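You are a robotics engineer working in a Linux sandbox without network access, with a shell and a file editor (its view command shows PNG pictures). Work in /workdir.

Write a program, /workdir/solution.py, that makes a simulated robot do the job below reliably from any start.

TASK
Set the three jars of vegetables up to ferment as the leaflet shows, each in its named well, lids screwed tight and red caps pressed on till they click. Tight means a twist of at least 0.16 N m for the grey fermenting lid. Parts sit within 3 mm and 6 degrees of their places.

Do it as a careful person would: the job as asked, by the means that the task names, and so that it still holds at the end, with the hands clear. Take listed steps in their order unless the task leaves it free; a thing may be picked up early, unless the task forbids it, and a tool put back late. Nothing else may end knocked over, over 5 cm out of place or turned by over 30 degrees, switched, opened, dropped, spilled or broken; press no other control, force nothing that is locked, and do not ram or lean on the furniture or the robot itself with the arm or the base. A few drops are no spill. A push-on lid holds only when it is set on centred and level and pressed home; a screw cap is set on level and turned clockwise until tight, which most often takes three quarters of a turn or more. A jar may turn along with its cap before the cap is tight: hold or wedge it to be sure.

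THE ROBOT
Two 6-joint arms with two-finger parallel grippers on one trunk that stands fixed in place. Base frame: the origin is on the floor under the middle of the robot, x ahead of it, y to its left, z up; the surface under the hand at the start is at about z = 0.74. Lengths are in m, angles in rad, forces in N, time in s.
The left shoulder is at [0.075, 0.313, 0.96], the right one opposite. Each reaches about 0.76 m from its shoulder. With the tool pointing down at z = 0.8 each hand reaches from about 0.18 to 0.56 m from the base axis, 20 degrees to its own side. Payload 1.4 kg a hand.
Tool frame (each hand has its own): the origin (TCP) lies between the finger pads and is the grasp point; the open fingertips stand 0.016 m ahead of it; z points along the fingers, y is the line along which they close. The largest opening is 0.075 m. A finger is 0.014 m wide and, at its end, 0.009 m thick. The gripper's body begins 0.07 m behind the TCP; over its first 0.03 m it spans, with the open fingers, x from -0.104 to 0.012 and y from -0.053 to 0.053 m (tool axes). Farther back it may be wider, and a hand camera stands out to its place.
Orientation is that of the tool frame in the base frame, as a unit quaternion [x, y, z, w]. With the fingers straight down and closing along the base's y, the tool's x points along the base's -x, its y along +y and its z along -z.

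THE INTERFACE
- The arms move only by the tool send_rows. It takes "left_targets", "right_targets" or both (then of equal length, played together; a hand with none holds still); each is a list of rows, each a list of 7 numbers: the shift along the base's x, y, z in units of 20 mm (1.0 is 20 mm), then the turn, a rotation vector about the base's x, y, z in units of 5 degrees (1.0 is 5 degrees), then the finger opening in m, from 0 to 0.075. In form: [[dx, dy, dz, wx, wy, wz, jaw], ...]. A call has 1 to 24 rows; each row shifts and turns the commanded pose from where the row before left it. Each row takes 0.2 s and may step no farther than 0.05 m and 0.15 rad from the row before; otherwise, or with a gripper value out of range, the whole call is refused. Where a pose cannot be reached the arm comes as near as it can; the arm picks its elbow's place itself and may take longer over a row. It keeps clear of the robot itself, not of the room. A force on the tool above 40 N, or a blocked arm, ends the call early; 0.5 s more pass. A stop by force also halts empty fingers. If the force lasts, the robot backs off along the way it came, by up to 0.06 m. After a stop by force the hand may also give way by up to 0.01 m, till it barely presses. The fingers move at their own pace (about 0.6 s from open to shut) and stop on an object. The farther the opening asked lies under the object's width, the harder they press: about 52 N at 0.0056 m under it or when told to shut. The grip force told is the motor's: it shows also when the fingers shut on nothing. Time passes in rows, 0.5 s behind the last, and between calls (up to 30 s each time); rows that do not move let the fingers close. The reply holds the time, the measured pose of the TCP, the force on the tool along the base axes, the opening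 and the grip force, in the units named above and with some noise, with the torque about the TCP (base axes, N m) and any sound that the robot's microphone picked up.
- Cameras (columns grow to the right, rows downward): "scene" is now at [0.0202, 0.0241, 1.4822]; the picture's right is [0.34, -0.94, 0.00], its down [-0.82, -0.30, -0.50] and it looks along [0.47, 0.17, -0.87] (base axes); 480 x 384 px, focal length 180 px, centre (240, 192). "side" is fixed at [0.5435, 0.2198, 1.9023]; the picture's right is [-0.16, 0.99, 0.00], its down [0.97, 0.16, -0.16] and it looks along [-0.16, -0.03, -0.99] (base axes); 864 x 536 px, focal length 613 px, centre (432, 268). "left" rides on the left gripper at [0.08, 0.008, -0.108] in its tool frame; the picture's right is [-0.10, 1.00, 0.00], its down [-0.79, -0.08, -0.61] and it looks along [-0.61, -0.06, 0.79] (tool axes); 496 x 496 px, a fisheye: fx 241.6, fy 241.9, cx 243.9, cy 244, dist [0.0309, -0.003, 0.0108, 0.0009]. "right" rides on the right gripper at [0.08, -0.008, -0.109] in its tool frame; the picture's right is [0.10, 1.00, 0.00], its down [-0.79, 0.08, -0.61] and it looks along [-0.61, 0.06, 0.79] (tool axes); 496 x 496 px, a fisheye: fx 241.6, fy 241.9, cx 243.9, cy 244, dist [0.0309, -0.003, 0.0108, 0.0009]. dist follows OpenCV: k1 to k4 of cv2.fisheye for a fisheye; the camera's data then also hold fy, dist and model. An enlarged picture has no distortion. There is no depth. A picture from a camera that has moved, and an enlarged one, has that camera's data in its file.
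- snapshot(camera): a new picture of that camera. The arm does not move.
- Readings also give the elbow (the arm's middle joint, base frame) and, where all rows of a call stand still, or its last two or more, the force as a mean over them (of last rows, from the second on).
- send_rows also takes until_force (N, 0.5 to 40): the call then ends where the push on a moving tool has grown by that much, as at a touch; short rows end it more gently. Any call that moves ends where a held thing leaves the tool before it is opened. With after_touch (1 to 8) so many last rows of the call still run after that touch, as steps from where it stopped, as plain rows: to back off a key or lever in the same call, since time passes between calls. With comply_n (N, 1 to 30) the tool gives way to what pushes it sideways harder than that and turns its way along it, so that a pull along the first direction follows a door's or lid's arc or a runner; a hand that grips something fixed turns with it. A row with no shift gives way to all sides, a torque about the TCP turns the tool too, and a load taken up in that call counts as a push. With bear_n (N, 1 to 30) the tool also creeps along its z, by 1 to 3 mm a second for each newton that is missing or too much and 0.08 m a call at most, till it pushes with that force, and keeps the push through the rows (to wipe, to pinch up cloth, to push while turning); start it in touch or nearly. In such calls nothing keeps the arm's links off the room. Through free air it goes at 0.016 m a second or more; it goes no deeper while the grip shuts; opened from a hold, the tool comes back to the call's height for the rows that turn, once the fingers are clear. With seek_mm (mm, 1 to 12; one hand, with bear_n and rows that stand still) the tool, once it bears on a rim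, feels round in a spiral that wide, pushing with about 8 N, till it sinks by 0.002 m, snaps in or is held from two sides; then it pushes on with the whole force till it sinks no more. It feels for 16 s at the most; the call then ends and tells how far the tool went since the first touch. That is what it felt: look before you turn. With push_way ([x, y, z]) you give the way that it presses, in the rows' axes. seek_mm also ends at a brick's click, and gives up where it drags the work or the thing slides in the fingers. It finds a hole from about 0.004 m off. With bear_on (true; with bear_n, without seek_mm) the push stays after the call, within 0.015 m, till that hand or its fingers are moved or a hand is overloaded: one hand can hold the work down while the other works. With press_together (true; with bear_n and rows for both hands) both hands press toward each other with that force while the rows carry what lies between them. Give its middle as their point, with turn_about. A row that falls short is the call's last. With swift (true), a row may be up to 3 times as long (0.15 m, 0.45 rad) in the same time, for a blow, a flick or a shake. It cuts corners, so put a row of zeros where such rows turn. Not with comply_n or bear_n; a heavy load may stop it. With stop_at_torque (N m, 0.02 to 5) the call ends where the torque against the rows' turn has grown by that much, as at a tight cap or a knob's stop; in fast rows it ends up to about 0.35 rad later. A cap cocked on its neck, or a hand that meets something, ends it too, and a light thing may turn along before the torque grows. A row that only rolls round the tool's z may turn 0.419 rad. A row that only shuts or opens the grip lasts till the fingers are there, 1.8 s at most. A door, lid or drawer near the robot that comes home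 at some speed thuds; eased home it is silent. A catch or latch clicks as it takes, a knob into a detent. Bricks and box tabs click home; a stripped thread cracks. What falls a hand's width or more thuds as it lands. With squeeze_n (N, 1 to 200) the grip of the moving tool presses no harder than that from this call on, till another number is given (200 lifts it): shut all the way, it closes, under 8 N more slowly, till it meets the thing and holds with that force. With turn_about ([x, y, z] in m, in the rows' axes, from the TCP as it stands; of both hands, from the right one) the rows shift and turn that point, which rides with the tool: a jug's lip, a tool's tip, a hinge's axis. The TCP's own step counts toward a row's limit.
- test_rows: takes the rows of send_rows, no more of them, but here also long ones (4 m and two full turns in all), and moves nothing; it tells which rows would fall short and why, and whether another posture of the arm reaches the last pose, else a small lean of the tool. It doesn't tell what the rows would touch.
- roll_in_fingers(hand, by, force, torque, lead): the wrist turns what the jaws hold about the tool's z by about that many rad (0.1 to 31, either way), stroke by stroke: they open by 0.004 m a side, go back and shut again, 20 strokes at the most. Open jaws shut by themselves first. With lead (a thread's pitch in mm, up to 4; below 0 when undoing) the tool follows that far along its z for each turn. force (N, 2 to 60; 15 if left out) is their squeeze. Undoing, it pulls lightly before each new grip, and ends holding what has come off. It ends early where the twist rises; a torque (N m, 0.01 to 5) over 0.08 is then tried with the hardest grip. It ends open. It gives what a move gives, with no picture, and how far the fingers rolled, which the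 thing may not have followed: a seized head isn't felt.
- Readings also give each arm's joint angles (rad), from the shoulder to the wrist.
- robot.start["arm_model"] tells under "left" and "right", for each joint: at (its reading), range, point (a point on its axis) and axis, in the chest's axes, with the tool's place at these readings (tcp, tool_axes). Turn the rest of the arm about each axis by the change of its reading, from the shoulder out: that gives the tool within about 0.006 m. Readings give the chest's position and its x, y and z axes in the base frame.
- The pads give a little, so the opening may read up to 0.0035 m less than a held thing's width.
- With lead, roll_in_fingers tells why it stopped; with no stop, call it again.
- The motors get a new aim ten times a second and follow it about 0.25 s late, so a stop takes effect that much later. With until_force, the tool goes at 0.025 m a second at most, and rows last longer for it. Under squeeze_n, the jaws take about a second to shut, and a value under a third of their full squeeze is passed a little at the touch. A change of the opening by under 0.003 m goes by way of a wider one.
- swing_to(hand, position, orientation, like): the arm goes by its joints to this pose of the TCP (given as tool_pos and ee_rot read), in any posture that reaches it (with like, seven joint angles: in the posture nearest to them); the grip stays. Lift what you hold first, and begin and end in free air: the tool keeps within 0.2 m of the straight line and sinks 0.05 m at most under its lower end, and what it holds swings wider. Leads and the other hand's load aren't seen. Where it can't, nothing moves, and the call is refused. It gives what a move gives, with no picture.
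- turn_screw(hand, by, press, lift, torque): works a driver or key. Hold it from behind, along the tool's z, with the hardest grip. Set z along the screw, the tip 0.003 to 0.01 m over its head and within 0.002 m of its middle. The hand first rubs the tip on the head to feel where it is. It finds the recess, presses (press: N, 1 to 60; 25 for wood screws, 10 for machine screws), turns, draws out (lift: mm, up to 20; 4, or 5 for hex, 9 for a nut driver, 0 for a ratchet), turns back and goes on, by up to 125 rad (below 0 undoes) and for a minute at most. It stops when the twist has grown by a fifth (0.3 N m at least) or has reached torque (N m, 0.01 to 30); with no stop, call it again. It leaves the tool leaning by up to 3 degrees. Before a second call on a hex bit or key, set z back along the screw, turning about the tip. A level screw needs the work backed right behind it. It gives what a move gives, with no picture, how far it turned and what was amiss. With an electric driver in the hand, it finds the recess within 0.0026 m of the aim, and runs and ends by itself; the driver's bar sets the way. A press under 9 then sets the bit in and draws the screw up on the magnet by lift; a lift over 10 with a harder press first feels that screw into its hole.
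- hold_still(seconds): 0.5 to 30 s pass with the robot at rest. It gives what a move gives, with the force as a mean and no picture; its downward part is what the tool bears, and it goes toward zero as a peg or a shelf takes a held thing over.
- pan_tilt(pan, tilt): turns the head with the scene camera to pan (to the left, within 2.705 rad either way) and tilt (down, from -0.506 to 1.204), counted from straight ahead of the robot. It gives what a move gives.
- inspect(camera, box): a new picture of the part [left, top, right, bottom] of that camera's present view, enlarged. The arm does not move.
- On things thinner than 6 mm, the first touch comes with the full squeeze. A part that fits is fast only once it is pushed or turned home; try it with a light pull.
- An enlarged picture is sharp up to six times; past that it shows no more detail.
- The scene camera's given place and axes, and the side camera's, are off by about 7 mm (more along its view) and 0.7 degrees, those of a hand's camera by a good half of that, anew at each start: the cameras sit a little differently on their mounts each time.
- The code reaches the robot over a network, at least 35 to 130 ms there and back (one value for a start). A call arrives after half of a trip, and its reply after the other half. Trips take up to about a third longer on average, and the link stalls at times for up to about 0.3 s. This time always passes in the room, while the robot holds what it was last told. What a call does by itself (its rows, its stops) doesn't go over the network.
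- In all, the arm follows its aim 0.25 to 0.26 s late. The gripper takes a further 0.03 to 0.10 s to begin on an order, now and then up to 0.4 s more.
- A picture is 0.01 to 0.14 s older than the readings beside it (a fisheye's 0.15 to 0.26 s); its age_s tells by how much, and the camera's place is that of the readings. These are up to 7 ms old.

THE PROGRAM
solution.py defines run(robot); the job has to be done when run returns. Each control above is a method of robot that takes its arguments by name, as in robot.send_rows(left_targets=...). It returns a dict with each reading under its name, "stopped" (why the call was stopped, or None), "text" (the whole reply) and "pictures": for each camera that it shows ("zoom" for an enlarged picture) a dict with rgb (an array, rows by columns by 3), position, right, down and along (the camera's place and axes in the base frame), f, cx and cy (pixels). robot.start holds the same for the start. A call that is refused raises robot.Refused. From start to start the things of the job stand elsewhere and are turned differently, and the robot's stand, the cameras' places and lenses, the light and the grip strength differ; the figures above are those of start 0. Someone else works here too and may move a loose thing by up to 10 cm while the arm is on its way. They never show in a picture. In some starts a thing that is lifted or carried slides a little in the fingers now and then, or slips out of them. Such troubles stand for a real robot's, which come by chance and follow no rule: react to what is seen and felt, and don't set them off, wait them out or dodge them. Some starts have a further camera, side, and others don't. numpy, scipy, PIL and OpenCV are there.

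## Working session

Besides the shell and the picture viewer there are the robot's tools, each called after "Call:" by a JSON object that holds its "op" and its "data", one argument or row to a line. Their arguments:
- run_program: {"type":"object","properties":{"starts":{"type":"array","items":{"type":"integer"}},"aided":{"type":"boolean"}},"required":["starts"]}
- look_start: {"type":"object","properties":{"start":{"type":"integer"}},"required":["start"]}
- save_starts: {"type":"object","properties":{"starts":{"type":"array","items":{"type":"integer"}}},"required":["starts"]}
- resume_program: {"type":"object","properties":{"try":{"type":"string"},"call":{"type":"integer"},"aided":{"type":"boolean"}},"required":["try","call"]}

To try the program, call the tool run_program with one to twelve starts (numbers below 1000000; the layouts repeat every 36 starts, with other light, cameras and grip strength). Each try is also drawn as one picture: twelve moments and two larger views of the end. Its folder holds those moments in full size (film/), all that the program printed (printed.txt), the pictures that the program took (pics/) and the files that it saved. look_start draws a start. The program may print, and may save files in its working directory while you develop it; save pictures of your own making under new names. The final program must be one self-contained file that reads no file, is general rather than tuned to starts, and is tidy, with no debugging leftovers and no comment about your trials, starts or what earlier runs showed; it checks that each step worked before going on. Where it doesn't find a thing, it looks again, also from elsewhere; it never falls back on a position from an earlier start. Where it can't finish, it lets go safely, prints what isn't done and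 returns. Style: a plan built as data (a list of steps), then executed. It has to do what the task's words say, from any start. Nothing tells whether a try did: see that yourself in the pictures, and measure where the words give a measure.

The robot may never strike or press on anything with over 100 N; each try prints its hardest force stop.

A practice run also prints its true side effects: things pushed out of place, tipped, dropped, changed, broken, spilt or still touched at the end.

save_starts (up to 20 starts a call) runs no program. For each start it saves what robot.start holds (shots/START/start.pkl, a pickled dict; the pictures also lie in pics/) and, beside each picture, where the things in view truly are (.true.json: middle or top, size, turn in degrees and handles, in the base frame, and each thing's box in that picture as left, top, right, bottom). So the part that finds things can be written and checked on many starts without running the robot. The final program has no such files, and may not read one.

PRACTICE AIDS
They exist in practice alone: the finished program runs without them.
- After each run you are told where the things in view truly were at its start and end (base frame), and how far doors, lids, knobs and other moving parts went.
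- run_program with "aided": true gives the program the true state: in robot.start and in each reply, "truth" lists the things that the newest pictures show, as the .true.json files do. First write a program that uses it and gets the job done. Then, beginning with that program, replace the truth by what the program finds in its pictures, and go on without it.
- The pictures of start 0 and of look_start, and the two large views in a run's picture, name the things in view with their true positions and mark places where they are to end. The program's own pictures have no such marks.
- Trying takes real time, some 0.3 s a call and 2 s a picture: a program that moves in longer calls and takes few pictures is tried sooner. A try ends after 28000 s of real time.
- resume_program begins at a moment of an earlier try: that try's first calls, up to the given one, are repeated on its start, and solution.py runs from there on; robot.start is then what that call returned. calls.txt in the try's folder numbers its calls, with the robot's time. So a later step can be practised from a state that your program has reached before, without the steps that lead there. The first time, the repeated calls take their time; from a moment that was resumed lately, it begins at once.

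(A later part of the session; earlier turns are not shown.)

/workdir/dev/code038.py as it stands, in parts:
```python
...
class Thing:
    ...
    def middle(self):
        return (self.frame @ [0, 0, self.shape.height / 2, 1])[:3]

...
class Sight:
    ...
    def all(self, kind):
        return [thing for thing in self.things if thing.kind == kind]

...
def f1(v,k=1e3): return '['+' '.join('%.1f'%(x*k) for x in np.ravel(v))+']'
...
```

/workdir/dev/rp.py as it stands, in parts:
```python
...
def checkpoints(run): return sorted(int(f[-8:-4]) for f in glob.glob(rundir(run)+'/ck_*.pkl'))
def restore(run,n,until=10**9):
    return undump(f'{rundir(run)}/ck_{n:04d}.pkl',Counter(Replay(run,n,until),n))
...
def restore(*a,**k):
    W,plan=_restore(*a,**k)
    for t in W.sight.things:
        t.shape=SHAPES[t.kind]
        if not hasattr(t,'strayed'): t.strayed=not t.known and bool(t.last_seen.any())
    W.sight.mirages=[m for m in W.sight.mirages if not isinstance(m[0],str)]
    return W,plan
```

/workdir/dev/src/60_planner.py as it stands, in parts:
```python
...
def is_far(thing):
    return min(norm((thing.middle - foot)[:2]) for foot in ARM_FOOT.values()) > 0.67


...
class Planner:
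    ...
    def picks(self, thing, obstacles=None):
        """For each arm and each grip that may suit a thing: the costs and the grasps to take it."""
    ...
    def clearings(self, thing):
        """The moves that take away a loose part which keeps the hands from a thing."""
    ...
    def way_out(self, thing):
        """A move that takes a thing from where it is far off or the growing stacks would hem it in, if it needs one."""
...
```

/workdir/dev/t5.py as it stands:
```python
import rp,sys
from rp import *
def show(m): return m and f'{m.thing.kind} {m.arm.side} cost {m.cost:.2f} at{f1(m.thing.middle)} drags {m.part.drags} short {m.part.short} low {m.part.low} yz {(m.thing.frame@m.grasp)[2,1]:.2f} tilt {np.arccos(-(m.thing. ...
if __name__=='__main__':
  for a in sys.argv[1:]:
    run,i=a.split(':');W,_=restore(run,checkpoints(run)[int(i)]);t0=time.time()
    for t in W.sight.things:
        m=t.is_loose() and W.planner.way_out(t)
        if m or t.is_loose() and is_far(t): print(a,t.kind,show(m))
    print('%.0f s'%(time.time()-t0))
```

Call:
{"op": "run_program", "data": {
  "starts": [22,58,94,130,166,9,45,81,117,153],
  "aided": true
}}

```text
start 22: the program ran to its end; ended at 176 s after 85 calls; force stops 0; side effects: none; picture: runs/038_start22/film.png
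truly, at the start (base frame, m): fermenting jar stand middle [0.369, 0.174, 0.754], turned 85.0 degrees; kraut jar middle [0.472, 0.453, 0.792], turned 85.0 degrees; stoneware weight middle [0.393, 0.596, 0.755], turned 25.0 degrees; clear airlock middle [0.659, -0.134, 0.757], turned -83.0 degrees; yellow airlock float middle [0.513, -0.3, 0.755], turned -106.0 degrees; beet jar middle [0.523, 0.35, 0.792], turned -93.0 degrees; stoneware weight middle [0.362, 0.444, 0.755], turned -108.0 degrees; clear airlock middle [0.372, -0.364, 0.774], turned 21.0 degrees; yellow airlock float middle [0.724, -0.216, 0.755], turned -76.0 degrees; carrot jar middle [0.519, 0.574, 0.792], turned -20.0 degrees; stoneware weight middle [0.574, 0.47, 0.755], turned 154.0 degrees; clear airlock middle [0.765, -0.154, 0.757], turned -123.0 degrees; yellow airlock float middle [0.583, 0.036, 0.755], turned -172.0 degrees; grey fermenting lid middle [0.523, 0.239, 0.754], turned 2.0 degrees; red airlock cap middle [0.436, -0.171, 0.746], turned -79.0 degrees; grey fermenting lid middle [0.495, 0.143, 0.754], turned -60.0 degrees
truly, at the end (base frame, m): fermenting jar stand middle [0.369, 0.174, 0.754], turned 85.0 degrees; kraut jar middle [0.472, 0.453, 0.792], turned 85.0 degrees; stoneware weight middle [0.393, 0.596, 0.755], turned 25.0 degrees; clear airlock middle [0.659, -0.134, 0.757], turned -83.0 degrees; yellow airlock float middle [0.513, -0.3, 0.755], turned -106.0 degrees; beet jar middle [0.523, 0.35, 0.792], turned -93.0 degrees; stoneware weight middle [0.362, 0.444, 0.755], turned -108.0 degrees; clear airlock middle [0.372, -0.364, 0.774], turned 21.0 degrees; yellow airlock float middle [0.724, -0.216, 0.755], turned -76.0 degrees; carrot jar middle [0.519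, 0.574, 0.792], turned -20.0 degrees; stoneware weight middle [0.574, 0.47, 0.755], turned 154.0 degrees; clear airlock middle [0.592, -0.389, 0.757], turned -91.0 degrees; yellow airlock float middle [0.583, 0.036, 0.755], turned -172.0 degrees; grey fermenting lid middle [0.523, 0.239, 0.754], turned 2.0 degrees; red airlock cap middle [0.436, -0.171, 0.746], turned -79.0 degrees; grey fermenting lid middle [0.495, 0.143, 0.754], turned -60.0 degrees
undone 0

start 58: the program ran to its end; ended at 178 s after 83 calls; force stops 0; side effects: none; picture: runs/038_start58/film.png
truly, at the start (base frame, m): fermenting jar stand middle [0.369, 0.174, 0.754], turned 85.0 degrees; kraut jar middle [0.472, 0.453, 0.792], turned 85.0 degrees; stoneware weight middle [0.393, 0.596, 0.755], turned 25.0 degrees; clear airlock middle [0.659, -0.134, 0.757], turned -83.0 degrees; yellow airlock float middle [0.513, -0.3, 0.755], turned -106.0 degrees; beet jar middle [0.523, 0.35, 0.792], turned -93.0 degrees; stoneware weight middle [0.362, 0.444, 0.755], turned -108.0 degrees; clear airlock middle [0.372, -0.364, 0.774], turned 21.0 degrees; yellow airlock float middle [0.724, -0.216, 0.755], turned -76.0 degrees; carrot jar middle [0.519, 0.574, 0.792], turned -20.0 degrees; stoneware weight middle [0.574, 0.47, 0.755], turned 154.0 degrees; clear airlock middle [0.765, -0.154, 0.757], turned -123.0 degrees; yellow airlock float middle [0.583, 0.036, 0.755], turned -172.0 degrees; grey fermenting lid middle [0.523, 0.239, 0.754], turned 2.0 degrees; red airlock cap middle [0.436, -0.171, 0.746], turned -79.0 degrees; grey fermenting lid middle [0.495, 0.143, 0.754], turned -60.0 degrees
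truly, at the end (base frame, m): fermenting jar stand middle [0.369, 0.174, 0.754], turned 85.0 degrees; kraut jar middle [0.472, 0.453, 0.792], turned 85.0 degrees; stoneware weight middle [0.393, 0.596, 0.755], turned 25.0 degrees; clear airlock middle [0.659, -0.134, 0.757], turned -83.0 degrees; yellow airlock float middle [0.513, -0.3, 0.755], turned -106.0 degrees; beet jar middle [0.523, 0.35, 0.792], turned -93.0 degrees; stoneware weight middle [0.362, 0.444, 0.755], turned -108.0 degrees; clear airlock middle [0.372, -0.364, 0.774], turned 21.0 degrees; yellow airlock float middle [0.724, -0.216, 0.755], turned -76.0 degrees; carrot jar middle [0.519, 0.574, 0.792], turned -20.0 degrees; stoneware weight middle [0.574, 0.47, 0.755], turned 154.0 degrees; clear airlock middle [0.59, -0.379, 0.757], turned -91.0 degrees; yellow airlock float middle [0.583, 0.036, 0.755], turned -172.0 degrees; grey fermenting lid middle [0.523, 0.239, 0.754], turned 2.0 degrees; red airlock cap middle [0.436, -0.171, 0.746], turned -79.0 degrees; grey fermenting lid middle [0.495, 0.143, 0.754], turned -60.0 degrees
undone 0

start 94: the program ran to its end; ended at 174 s after 80 calls; force stops 0; side effects: none; picture: runs/038_start94/film.png
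truly, at the start (base frame, m): fermenting jar stand middle [0.369, 0.174, 0.754], turned 85.0 degrees; kraut jar middle [0.472, 0.453, 0.792], turned 85.0 degrees; stoneware weight middle [0.393, 0.596, 0.755], turned 25.0 degrees; clear airlock middle [0.659, -0.134, 0.757], turned -83.0 degrees; yellow airlock float middle [0.513, -0.3, 0.755], turned -106.0 degrees; beet jar middle [0.523, 0.35, 0.792], turned -93.0 degrees; stoneware weight middle [0.362, 0.444, 0.755], turned -108.0 degrees; clear airlock middle [0.372, -0.364, 0.774], turned 21.0 degrees; yellow airlock float middle [0.724, -0.216, 0.755], turned -76.0 degrees; carrot jar middle [0.519, 0.574, 0.792], turned -20.0 degrees; stoneware weight middle [0.574, 0.47, 0.755], turned 154.0 degrees; clear airlock middle [0.765, -0.154, 0.757], turned -123.0 degrees; yellow airlock float middle [0.583, 0.036, 0.755], turned -172.0 degrees; grey fermenting lid middle [0.523, 0.239, 0.754], turned 2.0 degrees; red airlock cap middle [0.436, -0.171, 0.746], turned -79.0 degrees; grey fermenting lid middle [0.495, 0.143, 0.754], turned -60.0 degrees
truly, at the end (base frame, m): fermenting jar stand middle [0.369, 0.174, 0.754], turned 85.0 degrees; kraut jar middle [0.472, 0.453, 0.792], turned 85.0 degrees; stoneware weight middle [0.393, 0.596, 0.755], turned 25.0 degrees; clear airlock middle [0.659, -0.135, 0.757], turned -83.0 degrees; yellow airlock float middle [0.513, -0.3, 0.755], turned -106.0 degrees; beet jar middle [0.523, 0.35, 0.792], turned -93.0 degrees; stoneware weight middle [0.362, 0.444, 0.755], turned -108.0 degrees; clear airlock middle [0.372, -0.364, 0.774], turned 21.0 degrees; yellow airlock float middle [0.724, -0.216, 0.755], turned -76.0 degrees; carrot jar middle [0.519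, 0.574, 0.792], turned -20.0 degrees; stoneware weight middle [0.574, 0.47, 0.755], turned 154.0 degrees; clear airlock middle [0.652, -0.378, 0.757], turned -91.0 degrees; yellow airlock float middle [0.583, 0.036, 0.755], turned -172.0 degrees; grey fermenting lid middle [0.523, 0.239, 0.754], turned 2.0 degrees; red airlock cap middle [0.436, -0.171, 0.746], turned -79.0 degrees; grey fermenting lid middle [0.495, 0.143, 0.754], turned -60.0 degrees
undone 0

start 130: the program ran to its end; ended at 161 s after 71 calls; force stops 0; side effects: none; picture: runs/038_start130/film.png
truly, at the start (base frame, m): fermenting jar stand middle [0.369, 0.174, 0.754], turned 85.0 degrees; kraut jar middle [0.472, 0.453, 0.792], turned 85.0 degrees; stoneware weight middle [0.393, 0.596, 0.755], turned 25.0 degrees; clear airlock middle [0.659, -0.134, 0.757], turned -83.0 degrees; yellow airlock float middle [0.513, -0.3, 0.755], turned -106.0 degrees; beet jar middle [0.523, 0.35, 0.792], turned -93.0 degrees; stoneware weight middle [0.362, 0.444, 0.755], turned -108.0 degrees; clear airlock middle [0.372, -0.364, 0.774], turned 21.0 degrees; yellow airlock float middle [0.724, -0.216, 0.755], turned -76.0 degrees; carrot jar middle [0.519, 0.574, 0.792], turned -20.0 degrees; stoneware weight middle [0.574, 0.47, 0.755], turned 154.0 degrees; clear airlock middle [0.765, -0.154, 0.757], turned -123.0 degrees; yellow airlock float middle [0.583, 0.036, 0.755], turned -172.0 degrees; grey fermenting lid middle [0.523, 0.239, 0.754], turned 2.0 degrees; red airlock cap middle [0.436, -0.171, 0.746], turned -79.0 degrees; grey fermenting lid middle [0.495, 0.143, 0.754], turned -60.0 degrees
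truly, at the end (base frame, m): fermenting jar stand middle [0.369, 0.174, 0.754], turned 85.0 degrees; kraut jar middle [0.472, 0.453, 0.792], turned 85.0 degrees; stoneware weight middle [0.393, 0.596, 0.755], turned 25.0 degrees; clear airlock middle [0.659, -0.134, 0.757], turned -83.0 degrees; yellow airlock float middle [0.513, -0.3, 0.755], turned -106.0 degrees; beet jar middle [0.523, 0.35, 0.792], turned -93.0 degrees; stoneware weight middle [0.362, 0.444, 0.755], turned -108.0 degrees; clear airlock middle [0.372, -0.364, 0.774], turned 21.0 degrees; yellow airlock float middle [0.724, -0.216, 0.755], turned -76.0 degrees; carrot jar middle [0.519, 0.574, 0.792], turned -20.0 degrees; stoneware weight middle [0.574, 0.47, 0.755], turned 154.0 degrees; clear airlock middle [0.355, -0.041, 0.757], turned -46.0 degrees; yellow airlock float middle [0.583, 0.036, 0.755], turned -172.0 degrees; grey fermenting lid middle [0.523, 0.239, 0.754], turned 2.0 degrees; red airlock cap middle [0.436, -0.171, 0.746], turned -79.0 degrees; grey fermenting lid middle [0.495, 0.143, 0.754], turned -60.0 degrees
undone 0

start 166: the program ran to its end; ended at 216 s after 106 calls; force stops 0; side effects: none; picture: runs/038_start166/film.png
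truly, at the start (base frame, m): fermenting jar stand middle [0.369, 0.174, 0.754], turned 85.0 degrees; kraut jar middle [0.472, 0.453, 0.792], turned 85.0 degrees; stoneware weight middle [0.392, 0.597, 0.755], turned 25.0 degrees; clear airlock middle [0.659, -0.134, 0.757], turned -83.0 degrees; yellow airlock float middle [0.513, -0.3, 0.755], turned -106.0 degrees; beet jar middle [0.523, 0.351, 0.792], turned -93.0 degrees; stoneware weight middle [0.362, 0.444, 0.755], turned -108.0 degrees; clear airlock middle [0.372, -0.364, 0.774], turned 21.0 degrees; yellow airlock float middle [0.725, -0.215, 0.755], turned -76.0 degrees; carrot jar middle [0.518, 0.575, 0.792], turned -20.0 degrees; stoneware weight middle [0.574, 0.47, 0.755], turned 154.0 degrees; clear airlock middle [0.765, -0.154, 0.757], turned -123.0 degrees; yellow airlock float middle [0.583, 0.037, 0.755], turned -172.0 degrees; grey fermenting lid middle [0.523, 0.239, 0.754], turned 2.0 degrees; red airlock cap middle [0.436, -0.171, 0.746], turned -79.0 degrees; grey fermenting lid middle [0.495, 0.143, 0.754], turned -60.0 degrees
truly, at the end (base frame, m): fermenting jar stand middle [0.369, 0.174, 0.754], turned 85.0 degrees; kraut jar middle [0.472, 0.453, 0.792], turned 85.0 degrees; stoneware weight middle [0.392, 0.597, 0.755], turned 25.0 degrees; clear airlock middle [0.659, -0.134, 0.757], turned -83.0 degrees; yellow airlock float middle [0.513, -0.3, 0.755], turned -106.0 degrees; beet jar middle [0.523, 0.351, 0.792], turned -93.0 degrees; stoneware weight middle [0.362, 0.444, 0.755], turned -108.0 degrees; clear airlock middle [0.372, -0.364, 0.774], turned 21.0 degrees; yellow airlock float middle [0.375, -0.066, 0.755], turned -46.0 degrees; carrot jar middle [0.518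, 0.575, 0.792], turned -20.0 degrees; stoneware weight middle [0.574, 0.47, 0.755], turned 154.0 degrees; clear airlock middle [0.674, -0.362, 0.757], turned -91.0 degrees; yellow airlock float middle [0.583, 0.037, 0.755], turned -172.0 degrees; grey fermenting lid middle [0.523, 0.239, 0.754], turned 2.0 degrees; red airlock cap middle [0.436, -0.171, 0.746], turned -79.0 degrees; grey fermenting lid middle [0.495, 0.143, 0.754], turned -60.0 degrees
undone 0

start 9: the program ran to its end; ended at 173 s after 88 calls; force stops 0; side effects: none; picture: runs/038_start9/film.png
truly, at the start (base frame, m): fermenting jar stand middle [0.482, 0.117, 0.754], turned -89.0 degrees; kraut jar middle [0.748, 0.387, 0.792], turned 84.0 degrees; stoneware weight middle [0.388, 0.282, 0.755], turned 90.0 degrees; clear airlock middle [0.607, 0.147, 0.774], turned -28.0 degrees; yellow airlock float middle [0.576, 0.096, 0.755], turned 84.0 degrees; beet jar middle [0.536, 0.366, 0.792], turned -84.0 degrees; stoneware weight middle [0.579, 0.275, 0.755], turned -59.0 degrees; clear airlock middle [0.797, -0.182, 0.774], turned -80.0 degrees; yellow airlock float middle [0.527, -0.22, 0.755], turned 117.0 degrees; carrot jar middle [0.632, 0.375, 0.792], turned 86.0 degrees; stoneware weight middle [0.419, 0.592, 0.755], turned -129.0 degrees; clear airlock middle [0.578, -0.399, 0.774], turned 151.0 degrees; yellow airlock float middle [0.392, -0.327, 0.755], turned 135.0 degrees; grey fermenting lid middle [0.518, 0.586, 0.754], turned 103.0 degrees; red airlock cap middle [0.733, -0.185, 0.746], turned 105.0 degrees; grey fermenting lid middle [0.476, -0.14, 0.754], turned -14.0 degrees
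truly, at the end (base frame, m): fermenting jar stand middle [0.482, 0.117, 0.754], turned -89.0 degrees; kraut jar middle [0.462, 0.475, 0.792], turned 85.0 degrees; stoneware weight middle [0.388, 0.282, 0.755], turned 90.0 degrees; clear airlock middle [0.607, 0.147, 0.774], turned -28.0 degrees; yellow airlock float middle [0.576, 0.096, 0.755], turned 84.0 degrees; beet jar middle [0.536, 0.366, 0.792], turned -84.0 degrees; stoneware weight middle [0.579, 0.275, 0.755], turned -59.0 degrees; clear airlock middle [0.474, 0.307, 0.774], turned -33.0 degrees; yellow airlock float middle [0.527, -0.22, 0.755], turned 117.0 degrees; carrot jar middle [0.632, 0.375, 0.792], turned 86.0 degrees; stoneware weight middle [0.419, 0.592, 0.755], turned -129.0 degrees; clear airlock middle [0.578, -0.399, 0.774], turned 151.0 degrees; yellow airlock float middle [0.392, -0.327, 0.755], turned 135.0 degrees; grey fermenting lid middle [0.518, 0.586, 0.754], turned 103.0 degrees; red airlock cap middle [0.404, -0.094, 0.746], turned 126.0 degrees; grey fermenting lid middle [0.476, -0.14, 0.754], turned -14.0 degrees
undone 0

start 45: the program ran to its end; ended at 245 s after 110 calls; force stops 0; side effects: none; picture: runs/038_start45/film.png
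truly, at the start (base frame, m): fermenting jar stand middle [0.482, 0.117, 0.754], turned -89.0 degrees; kraut jar middle [0.748, 0.387, 0.792], turned 84.0 degrees; stoneware weight middle [0.388, 0.282, 0.755], turned 90.0 degrees; clear airlock middle [0.607, 0.147, 0.774], turned -28.0 degrees; yellow airlock float middle [0.576, 0.096, 0.755], turned 84.0 degrees; beet jar middle [0.536, 0.366, 0.792], turned -84.0 degrees; stoneware weight middle [0.579, 0.275, 0.755], turned -59.0 degrees; clear airlock middle [0.797, -0.182, 0.774], turned -80.0 degrees; yellow airlock float middle [0.527, -0.22, 0.755], turned 117.0 degrees; carrot jar middle [0.632, 0.375, 0.792], turned 86.0 degrees; stoneware weight middle [0.419, 0.592, 0.755], turned -129.0 degrees; clear airlock middle [0.578, -0.399, 0.774], turned 151.0 degrees; yellow airlock float middle [0.392, -0.327, 0.755], turned 135.0 degrees; grey fermenting lid middle [0.518, 0.586, 0.754], turned 103.0 degrees; red airlock cap middle [0.733, -0.185, 0.746], turned 105.0 degrees; grey fermenting lid middle [0.476, -0.14, 0.754], turned -14.0 degrees
truly, at the end (base frame, m): fermenting jar stand middle [0.482, 0.117, 0.754], turned -89.0 degrees; kraut jar middle [0.415, 0.419, 0.792], turned 81.0 degrees; stoneware weight middle [0.388, 0.282, 0.755], turned 90.0 degrees; clear airlock middle [0.607, 0.147, 0.774], turned -28.0 degrees; yellow airlock float middle [0.576, 0.096, 0.755], turned 84.0 degrees; beet jar middle [0.536, 0.366, 0.792], turned -84.0 degrees; stoneware weight middle [0.579, 0.275, 0.755], turned -59.0 degrees; clear airlock middle [0.797, -0.182, 0.774], turned -80.0 degrees; yellow airlock float middle [0.527, -0.22, 0.755], turned 117.0 degrees; carrot jar middle [0.632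, 0.375, 0.792], turned 86.0 degrees; stoneware weight middle [0.419, 0.592, 0.755], turned -129.0 degrees; clear airlock middle [0.578, -0.399, 0.774], turned 151.0 degrees; yellow airlock float middle [0.392, -0.327, 0.755], turned 135.0 degrees; grey fermenting lid middle [0.518, 0.586, 0.754], turned 103.0 degrees; red airlock cap middle [0.733, -0.185, 0.746], turned 105.0 degrees; grey fermenting lid middle [0.476, -0.14, 0.754], turned -14.0 degrees
undone 0

start 81: the program ran to its end; ended at 183 s after 89 calls; force stops 0; side effects: none; picture: runs/038_start81/film.png
truly, at the start (base frame, m): fermenting jar stand middle [0.482, 0.117, 0.754], turned -89.0 degrees; kraut jar middle [0.748, 0.387, 0.792], turned 84.0 degrees; stoneware weight middle [0.388, 0.282, 0.755], turned 90.0 degrees; clear airlock middle [0.607, 0.147, 0.774], turned -28.0 degrees; yellow airlock float middle [0.576, 0.096, 0.755], turned 84.0 degrees; beet jar middle [0.536, 0.366, 0.792], turned -84.0 degrees; stoneware weight middle [0.579, 0.275, 0.755], turned -59.0 degrees; clear airlock middle [0.797, -0.182, 0.774], turned -80.0 degrees; yellow airlock float middle [0.527, -0.22, 0.755], turned 117.0 degrees; carrot jar middle [0.632, 0.375, 0.792], turned 86.0 degrees; stoneware weight middle [0.419, 0.592, 0.755], turned -129.0 degrees; clear airlock middle [0.578, -0.399, 0.774], turned 151.0 degrees; yellow airlock float middle [0.392, -0.327, 0.755], turned 135.0 degrees; grey fermenting lid middle [0.518, 0.586, 0.754], turned 103.0 degrees; red airlock cap middle [0.733, -0.185, 0.746], turned 105.0 degrees; grey fermenting lid middle [0.476, -0.14, 0.754], turned -14.0 degrees
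truly, at the end (base frame, m): fermenting jar stand middle [0.482, 0.117, 0.754], turned -89.0 degrees; kraut jar middle [0.458, 0.463, 0.792], turned 84.0 degrees; stoneware weight middle [0.388, 0.282, 0.755], turned 90.0 degrees; clear airlock middle [0.607, 0.147, 0.774], turned -28.0 degrees; yellow airlock float middle [0.576, 0.096, 0.755], turned 84.0 degrees; beet jar middle [0.536, 0.366, 0.792], turned -84.0 degrees; stoneware weight middle [0.579, 0.275, 0.755], turned -59.0 degrees; clear airlock middle [0.484, 0.412, 0.757], turned 65.0 degrees; yellow airlock float middle [0.527, -0.22, 0.755], turned 117.0 degrees; carrot jar middle [0.632, 0.375, 0.792], turned 86.0 degrees; stoneware weight middle [0.419, 0.592, 0.755], turned -129.0 degrees; clear airlock middle [0.578, -0.399, 0.774], turned 151.0 degrees; yellow airlock float middle [0.392, -0.327, 0.755], turned 135.0 degrees; grey fermenting lid middle [0.518, 0.586, 0.754], turned 103.0 degrees; red airlock cap middle [0.408, -0.093, 0.746], turned 133.0 degrees; grey fermenting lid middle [0.476, -0.14, 0.754], turned -14.0 degrees
undone 0

start 117: the program ran to its end; ended at 166 s after 87 calls; force stops 0; side effects: none; picture: runs/038_start117/film.png
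truly, at the start (base frame, m): fermenting jar stand middle [0.482, 0.117, 0.754], turned -89.0 degrees; kraut jar middle [0.748, 0.388, 0.792], turned 84.0 degrees; stoneware weight middle [0.388, 0.282, 0.755], turned 90.0 degrees; clear airlock middle [0.607, 0.148, 0.774], turned -28.0 degrees; yellow airlock float middle [0.576, 0.096, 0.755], turned 84.0 degrees; beet jar middle [0.536, 0.366, 0.792], turned -83.0 degrees; stoneware weight middle [0.579, 0.275, 0.755], turned -59.0 degrees; clear airlock middle [0.798, -0.182, 0.774], turned -80.0 degrees; yellow airlock float middle [0.527, -0.22, 0.755], turned 117.0 degrees; carrot jar middle [0.632, 0.375, 0.792], turned 86.0 degrees; stoneware weight middle [0.418, 0.592, 0.755], turned -129.0 degrees; clear airlock middle [0.578, -0.398, 0.774], turned 151.0 degrees; yellow airlock float middle [0.392, -0.327, 0.755], turned 135.0 degrees; grey fermenting lid middle [0.517, 0.586, 0.754], turned 103.0 degrees; red airlock cap middle [0.734, -0.185, 0.746], turned 105.0 degrees; grey fermenting lid middle [0.476, -0.139, 0.754], turned -14.0 degrees
truly, at the end (base frame, m): fermenting jar stand middle [0.482, 0.117, 0.754], turned -89.0 degrees; kraut jar middle [0.447, 0.469, 0.792], turned 86.0 degrees; stoneware weight middle [0.388, 0.282, 0.755], turned 90.0 degrees; clear airlock middle [0.607, 0.148, 0.774], turned -28.0 degrees; yellow airlock float middle [0.576, 0.096, 0.755], turned 84.0 degrees; beet jar middle [0.536, 0.366, 0.792], turned -83.0 degrees; stoneware weight middle [0.579, 0.275, 0.755], turned -59.0 degrees; clear airlock middle [0.463, 0.322, 0.774], turned -21.0 degrees; yellow airlock float middle [0.527, -0.22, 0.755], turned 117.0 degrees; carrot jar middle [0.632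, 0.375, 0.792], turned 86.0 degrees; stoneware weight middle [0.418, 0.592, 0.755], turned -129.0 degrees; clear airlock middle [0.578, -0.398, 0.774], turned 151.0 degrees; yellow airlock float middle [0.392, -0.327, 0.755], turned 135.0 degrees; grey fermenting lid middle [0.517, 0.586, 0.754], turned 103.0 degrees; red airlock cap middle [0.419, -0.082, 0.746], turned 127.0 degrees; grey fermenting lid middle [0.476, -0.139, 0.754], turned -14.0 degrees
undone 0

start 153: the program ran to its end; ended at 130 s after 66 calls; force stops 0; side effects: none; picture: runs/038_start153/film.png
truly, at the start (base frame, m): fermenting jar stand middle [0.482, 0.117, 0.754], turned -89.0 degrees; kraut jar middle [0.748, 0.388, 0.792], turned 84.0 degrees; stoneware weight middle [0.388, 0.282, 0.755], turned 90.0 degrees; clear airlock middle [0.607, 0.148, 0.774], turned -28.0 degrees; yellow airlock float middle [0.576, 0.096, 0.755], turned 84.0 degrees; beet jar middle [0.536, 0.366, 0.792], turned -83.0 degrees; stoneware weight middle [0.579, 0.275, 0.755], turned -59.0 degrees; clear airlock middle [0.798, -0.182, 0.774], turned -80.0 degrees; yellow airlock float middle [0.527, -0.22, 0.755], turned 117.0 degrees; carrot jar middle [0.632, 0.375, 0.792], turned 86.0 degrees; stoneware weight middle [0.418, 0.592, 0.755], turned -129.0 degrees; clear airlock middle [0.578, -0.398, 0.774], turned 151.0 degrees; yellow airlock float middle [0.392, -0.327, 0.755], turned 135.0 degrees; grey fermenting lid middle [0.517, 0.586, 0.754], turned 103.0 degrees; red airlock cap middle [0.734, -0.185, 0.746], turned 105.0 degrees; grey fermenting lid middle [0.476, -0.139, 0.754], turned -14.0 degrees
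truly, at the end (base frame, m): fermenting jar stand middle [0.482, 0.117, 0.754], turned -89.0 degrees; kraut jar middle [0.514, 0.486, 0.792], turned 77.0 degrees; stoneware weight middle [0.388, 0.282, 0.755], turned 90.0 degrees; clear airlock middle [0.607, 0.148, 0.774], turned -28.0 degrees; yellow airlock float middle [0.576, 0.096, 0.755], turned 84.0 degrees; beet jar middle [0.536, 0.366, 0.792], turned -84.0 degrees; stoneware weight middle [0.579, 0.275, 0.755], turned -59.0 degrees; clear airlock middle [0.467, 0.318, 0.774], turned -31.0 degrees; yellow airlock float middle [0.527, -0.22, 0.755], turned 117.0 degrees; carrot jar middle [0.632, 0.375, 0.792], turned 86.0 degrees; stoneware weight middle [0.418, 0.592, 0.755], turned -129.0 degrees; clear airlock middle [0.578, -0.398, 0.774], turned 151.0 degrees; yellow airlock float middle [0.392, -0.327, 0.755], turned 135.0 degrees; grey fermenting lid middle [0.517, 0.586, 0.754], turned 103.0 degrees; red airlock cap middle [0.734, -0.185, 0.746], turned 105.0 degrees; grey fermenting lid middle [0.476, -0.139, 0.754], turned -14.0 degrees
undone 0
```

```bash
cd /workdir/dev && python sm.py 038 | grep -v UNDONE; cd ../runs; for s in 45 81 ; do echo == $s; awk '/^PICK airlock right at\[(7[5-9]|80)/{c++} c>=1' 038_start$s/log.txt | grep -v 'look .* lea:\|look .* sta:\|look .* rac:' | sed -n '1,45p' | cut -c1-180; done
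```

```text
== 038_start9
== 038_start22
      SURVEY missing ['airlock', 'airlock']
== 038_start45
      SURVEY missing ['cap', 'airlock']
== 038_start58
      SURVEY missing ['airlock', 'airlock']
== 038_start81
      TEXT 73 stopped in row 3 (right hand): the held thing left the tool; the commanded pose is now the measured one
   make room  try 0 call 13 | Hindered('the right arm was stopped: stopped in row 3 (right hand): the held thing left the tool; the commanded pose is now the measured one') at ['make_room:2242', 'relocate:2145', 'set_on_ta
      LOSE airlock [443.4 321.8 794.6]
      SURVEY missing ['airlock']
== 038_start94
      SURVEY missing ['airlock', 'airlock']
== 038_start117
== 038_start130
      SURVEY missing ['airlock', 'airlock']
== 038_start153
== 038_start166
      SURVEY missing ['airlock', 'airlock']
== 45
== 81
PICK airlock right at[794.0 -187.3 774.0] cost 3.88 tilt 68 short 0.006 place ('[446.6 321.4 740.0]', '[0.0 0.0 1.0]')
  drv 65 r n31 at[778.2 -190.7 854.2] miss[0.3 -1.3 2.2] F[-6.8 -0.4 0.9] Tz -0.01 w 54.3  
  look 66 air:0.61 
  look 67 air:0.70[-0.1 -0.2 0.2]  air-true[-3.0 -5.3 -0.0] lean 0.0/0
  drv 68 r n6 at[777.2 -189.8 812.5] miss[-0.9 0.1 -0.7] F[-3.4 -0.6 1.2] Tz -0.02 w 54.3  
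  look 69 air:0.64[-0.1 0.0 -0.5]  air-true[-3.0 -5.3 -0.0] lean 0.0/0
  grip 70 (0.0,) -> 31.7 f 52.9 moved[-0.3 -0.6 0.6]
  drv 71 r n4 at[776.3 -190.0 834.7] miss[-1.1 0.2 -3.3] F[-0.1 0.0 -1.7] Tz 0.03 w 31.7  
   TEXT 73 stopped in row 3 (right hand): the held thing left the tool; the commanded pose is now the measured one
  drv 73 r n26 at[434.8 307.7 833.7] miss[-3.1 0.7 0.7] F[2.2 1.4 0.2] Tz -0.02 w 0.0  
TROUBLE Hindered('the right arm was stopped: stopped in row 3 (right hand): the held thing left the tool; the commanded pose is now the measured one') at ['make_room:2242', 'reloca
PRINT make room: the right arm was stopped: stopped in row 3 (right hand): the held thing left the tool; the commanded pose is now the measured one
STEP make room (recover) try 1 call 73 cpu 32 wall 212
  grip 74 (0.0,) -> 0.0 f 40.9 moved[0.0 -0.1 0.0]
  LOSE airlock [443.4 321.8 794.6]
  drv 75 r n6 at[434.5 306.8 875.5] miss[-0.3 -0.8 -3.2] F[0.8 -0.3 -2.1] Tz 0.01 w 0.0  
  drv 77 r n45 at[89.8 -623.4 1025.3] miss[-1.7 0.4 1.9] F[0.7 -1.3 2.1] Tz -0.05 w 0.0  
  SURVEY missing ['airlock']
  drv 86 l n19 at[417.4 329.9 933.0] miss[-1.2 1.4 -0.1] F[-0.9 0.0 -0.3] Tz 0.03 w 74.9  
  FOUND airlock [475.9 408.0 757.2] lean 90 [0.9 -0.4 -0.0] share 0.55 [-8.1 -4.0 0.2]
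STEP make room  try 1 call 88 cpu 40 wall 245
  drv 89 l n19 at[108.1 606.6 1015.5] miss[0.2 0.2 0.5] F[0.8 0.4 0.9] Tz -0.01 w 74.9  
END kraut 
END beet 
END carrot 
UNDONE [] calls 89 cpu 46 wall 256
```

```bash
cd /workdir/dev && grep -E 'FOUND|PICK|STEP' ../runs/038_start45/log.txt | cut -c1-150; cat t7.py; cat > /tmp/t.py <<'E'
from t5 import *
W,_=restore('038_start45',checkpoints('038_start45')[-1]);P=W.planner
t=max(W.sight.all('airlock'),key=lambda t:t.middle[0]);print(f1(t.middle))
print(show(P.way_out(t)))
print([(a.side,g.grasp,c[0].min().round(2)) for (a,_,g),c in P.picks(t).items()])
print([show(m) for m in P.clearings(t)][:3])
for c in W.sight.all('cap'): print(f1(c.middle),is_far(c),show(P.way_out(c)))
E
PYTHONPATH=. python /tmp/t.py
```

```text
STEP look round  try 0 call 0 cpu 1 wall 0
  FOUND leaflet [668.9 -36.0 872.5] lean 0 [0.0 0.0 1.0] share 0.65 None
  FOUND stand [470.6 106.6 754.0] lean 0 [0.0 0.0 1.0] share 0.90 [-11.4 -10.4 -0.0]
  FOUND rack [616.9 -198.1 748.5] lean 0 [0.0 -0.0 1.0] share 0.84 None
  FOUND jar [738.7 385.0 792.4] lean 0 [-0.0 0.0 1.0] share 0.79 [-9.3 -2.0 0.4]
  FOUND jar [526.3 364.3 792.4] lean 0 [-0.0 0.0 1.0] share 0.83 [-9.7 -1.7 0.4]
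  FOUND jar [622.4 373.5 792.4] lean 0 [-0.0 0.0 1.0] share 0.81 [-9.6 -1.5 0.4]
  FOUND cap [381.5 -18.4 746.0] lean 0 [0.0 0.0 1.0] share 0.99 None
  FOUND cap [546.8 -168.3 746.0] lean 0 [0.0 -0.0 1.0] share 0.97 None
  FOUND float [380.9 -330.7 755.0] lean 0 [0.0 0.0 1.0] share 0.97 [-11.1 -3.7 -0.0]
  FOUND float [516.6 -223.5 755.0] lean 0 [-0.0 0.0 1.0] share 0.97 [-10.4 -3.5 0.0]
  FOUND float [565.8 93.2 755.0] lean 0 [-0.0 -0.0 1.0] share 0.95 [-10.2 -2.8 -0.0]
  FOUND weight [408.3 590.9 754.6] lean 0 [-0.0 -0.0 1.0] share 0.92 [-10.7 -1.1 -0.4]
  FOUND weight [378.0 280.5 754.7] lean 0 [-0.0 -0.0 1.0] share 0.88 [-10.0 -1.5 -0.3]
  FOUND weight [568.7 273.0 754.6] lean 0 [0.0 -0.0 1.0] share 0.84 [-10.3 -2.0 -0.4]
  FOUND lid [506.9 583.7 753.9] lean 0 [0.0 0.0 1.0] share 1.00 [-11.1 -2.3 -0.1]
  FOUND lid [465.5 -142.5 753.9] lean 0 [-0.0 -0.0 1.0] share 0.98 [-10.5 -2.5 -0.1]
  FOUND lid [615.2 -28.6 753.8] lean 0 [0.0 0.0 1.0] share 0.98 None
  FOUND airlock [596.0 145.1 774.0] lean 0 [0.0 0.0 1.0] share 0.86 [-11.0 -1.9 -0.0]
  FOUND airlock [567.0 -402.7 774.0] lean 0 [0.0 -0.0 1.0] share 0.85 [-11.0 -3.7 -0.0]
  FOUND airlock [840.1 354.6 757.0] lean 90 [-0.0 -1.0 0.0] share 0.56 None
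STEP make room  try 0 call 91 cpu 75 wall 298
PICK jar left at[742.5 384.2 792.5] cost 1.80 tilt 55 short 0.0 place ('[406.7 416.2 740.0]', '[0.0 0.0 1.0]')
from t5 import *
for a in sys.argv[1:]:
    run,n,kind=a.split(':');W,plan=restore(run,int(n));t0=time.time();step=W.next_step(plan)
    things=[t for t in W.sight.all(kind) if t.is_loose()]
    for t in things: print(f1(t.middle),f1(t.frame[:3,2],1),[(k[0].side[0],k[2].grasp,k[2].short,float(round(v[0].min(),2))) for k,v in W.planner.picks(t).items()])
    m=W.planner.best_move(things,W.base_of(kind,step.vegetable));print(a,show(m),'askew %.0f'%(np.arcsin(m.grasp[2,1])/DEG),'%.0f s'%(time.time()-t0))Traceback (most recent call last):
  File "/tmp/t.py", line 1, in <module>
    from t5 import *
  File "/workdir/dev/t5.py", line 1, in <module>
    import rp,sys
  File "/workdir/dev/rp.py", line 4, in <module>
    for _f in [os.environ['CODE']] if 'CODE' in os.environ else sorted(glob.glob('/workdir/dev/src/*.py'))+['/workdir/dev/harness.py']: exec(compile(open(_f).read(),_f,'exec'))
                                                                                                                                        ~~~~^^^^^^^^^^^^^^^^^^^^^^^^^^^^^^^^^^^^
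  File "/workdir/dev/src/00_geometry.py", line 12, in <module>
    import cv2
ModuleNotFoundError: No module named 'cv2'
```

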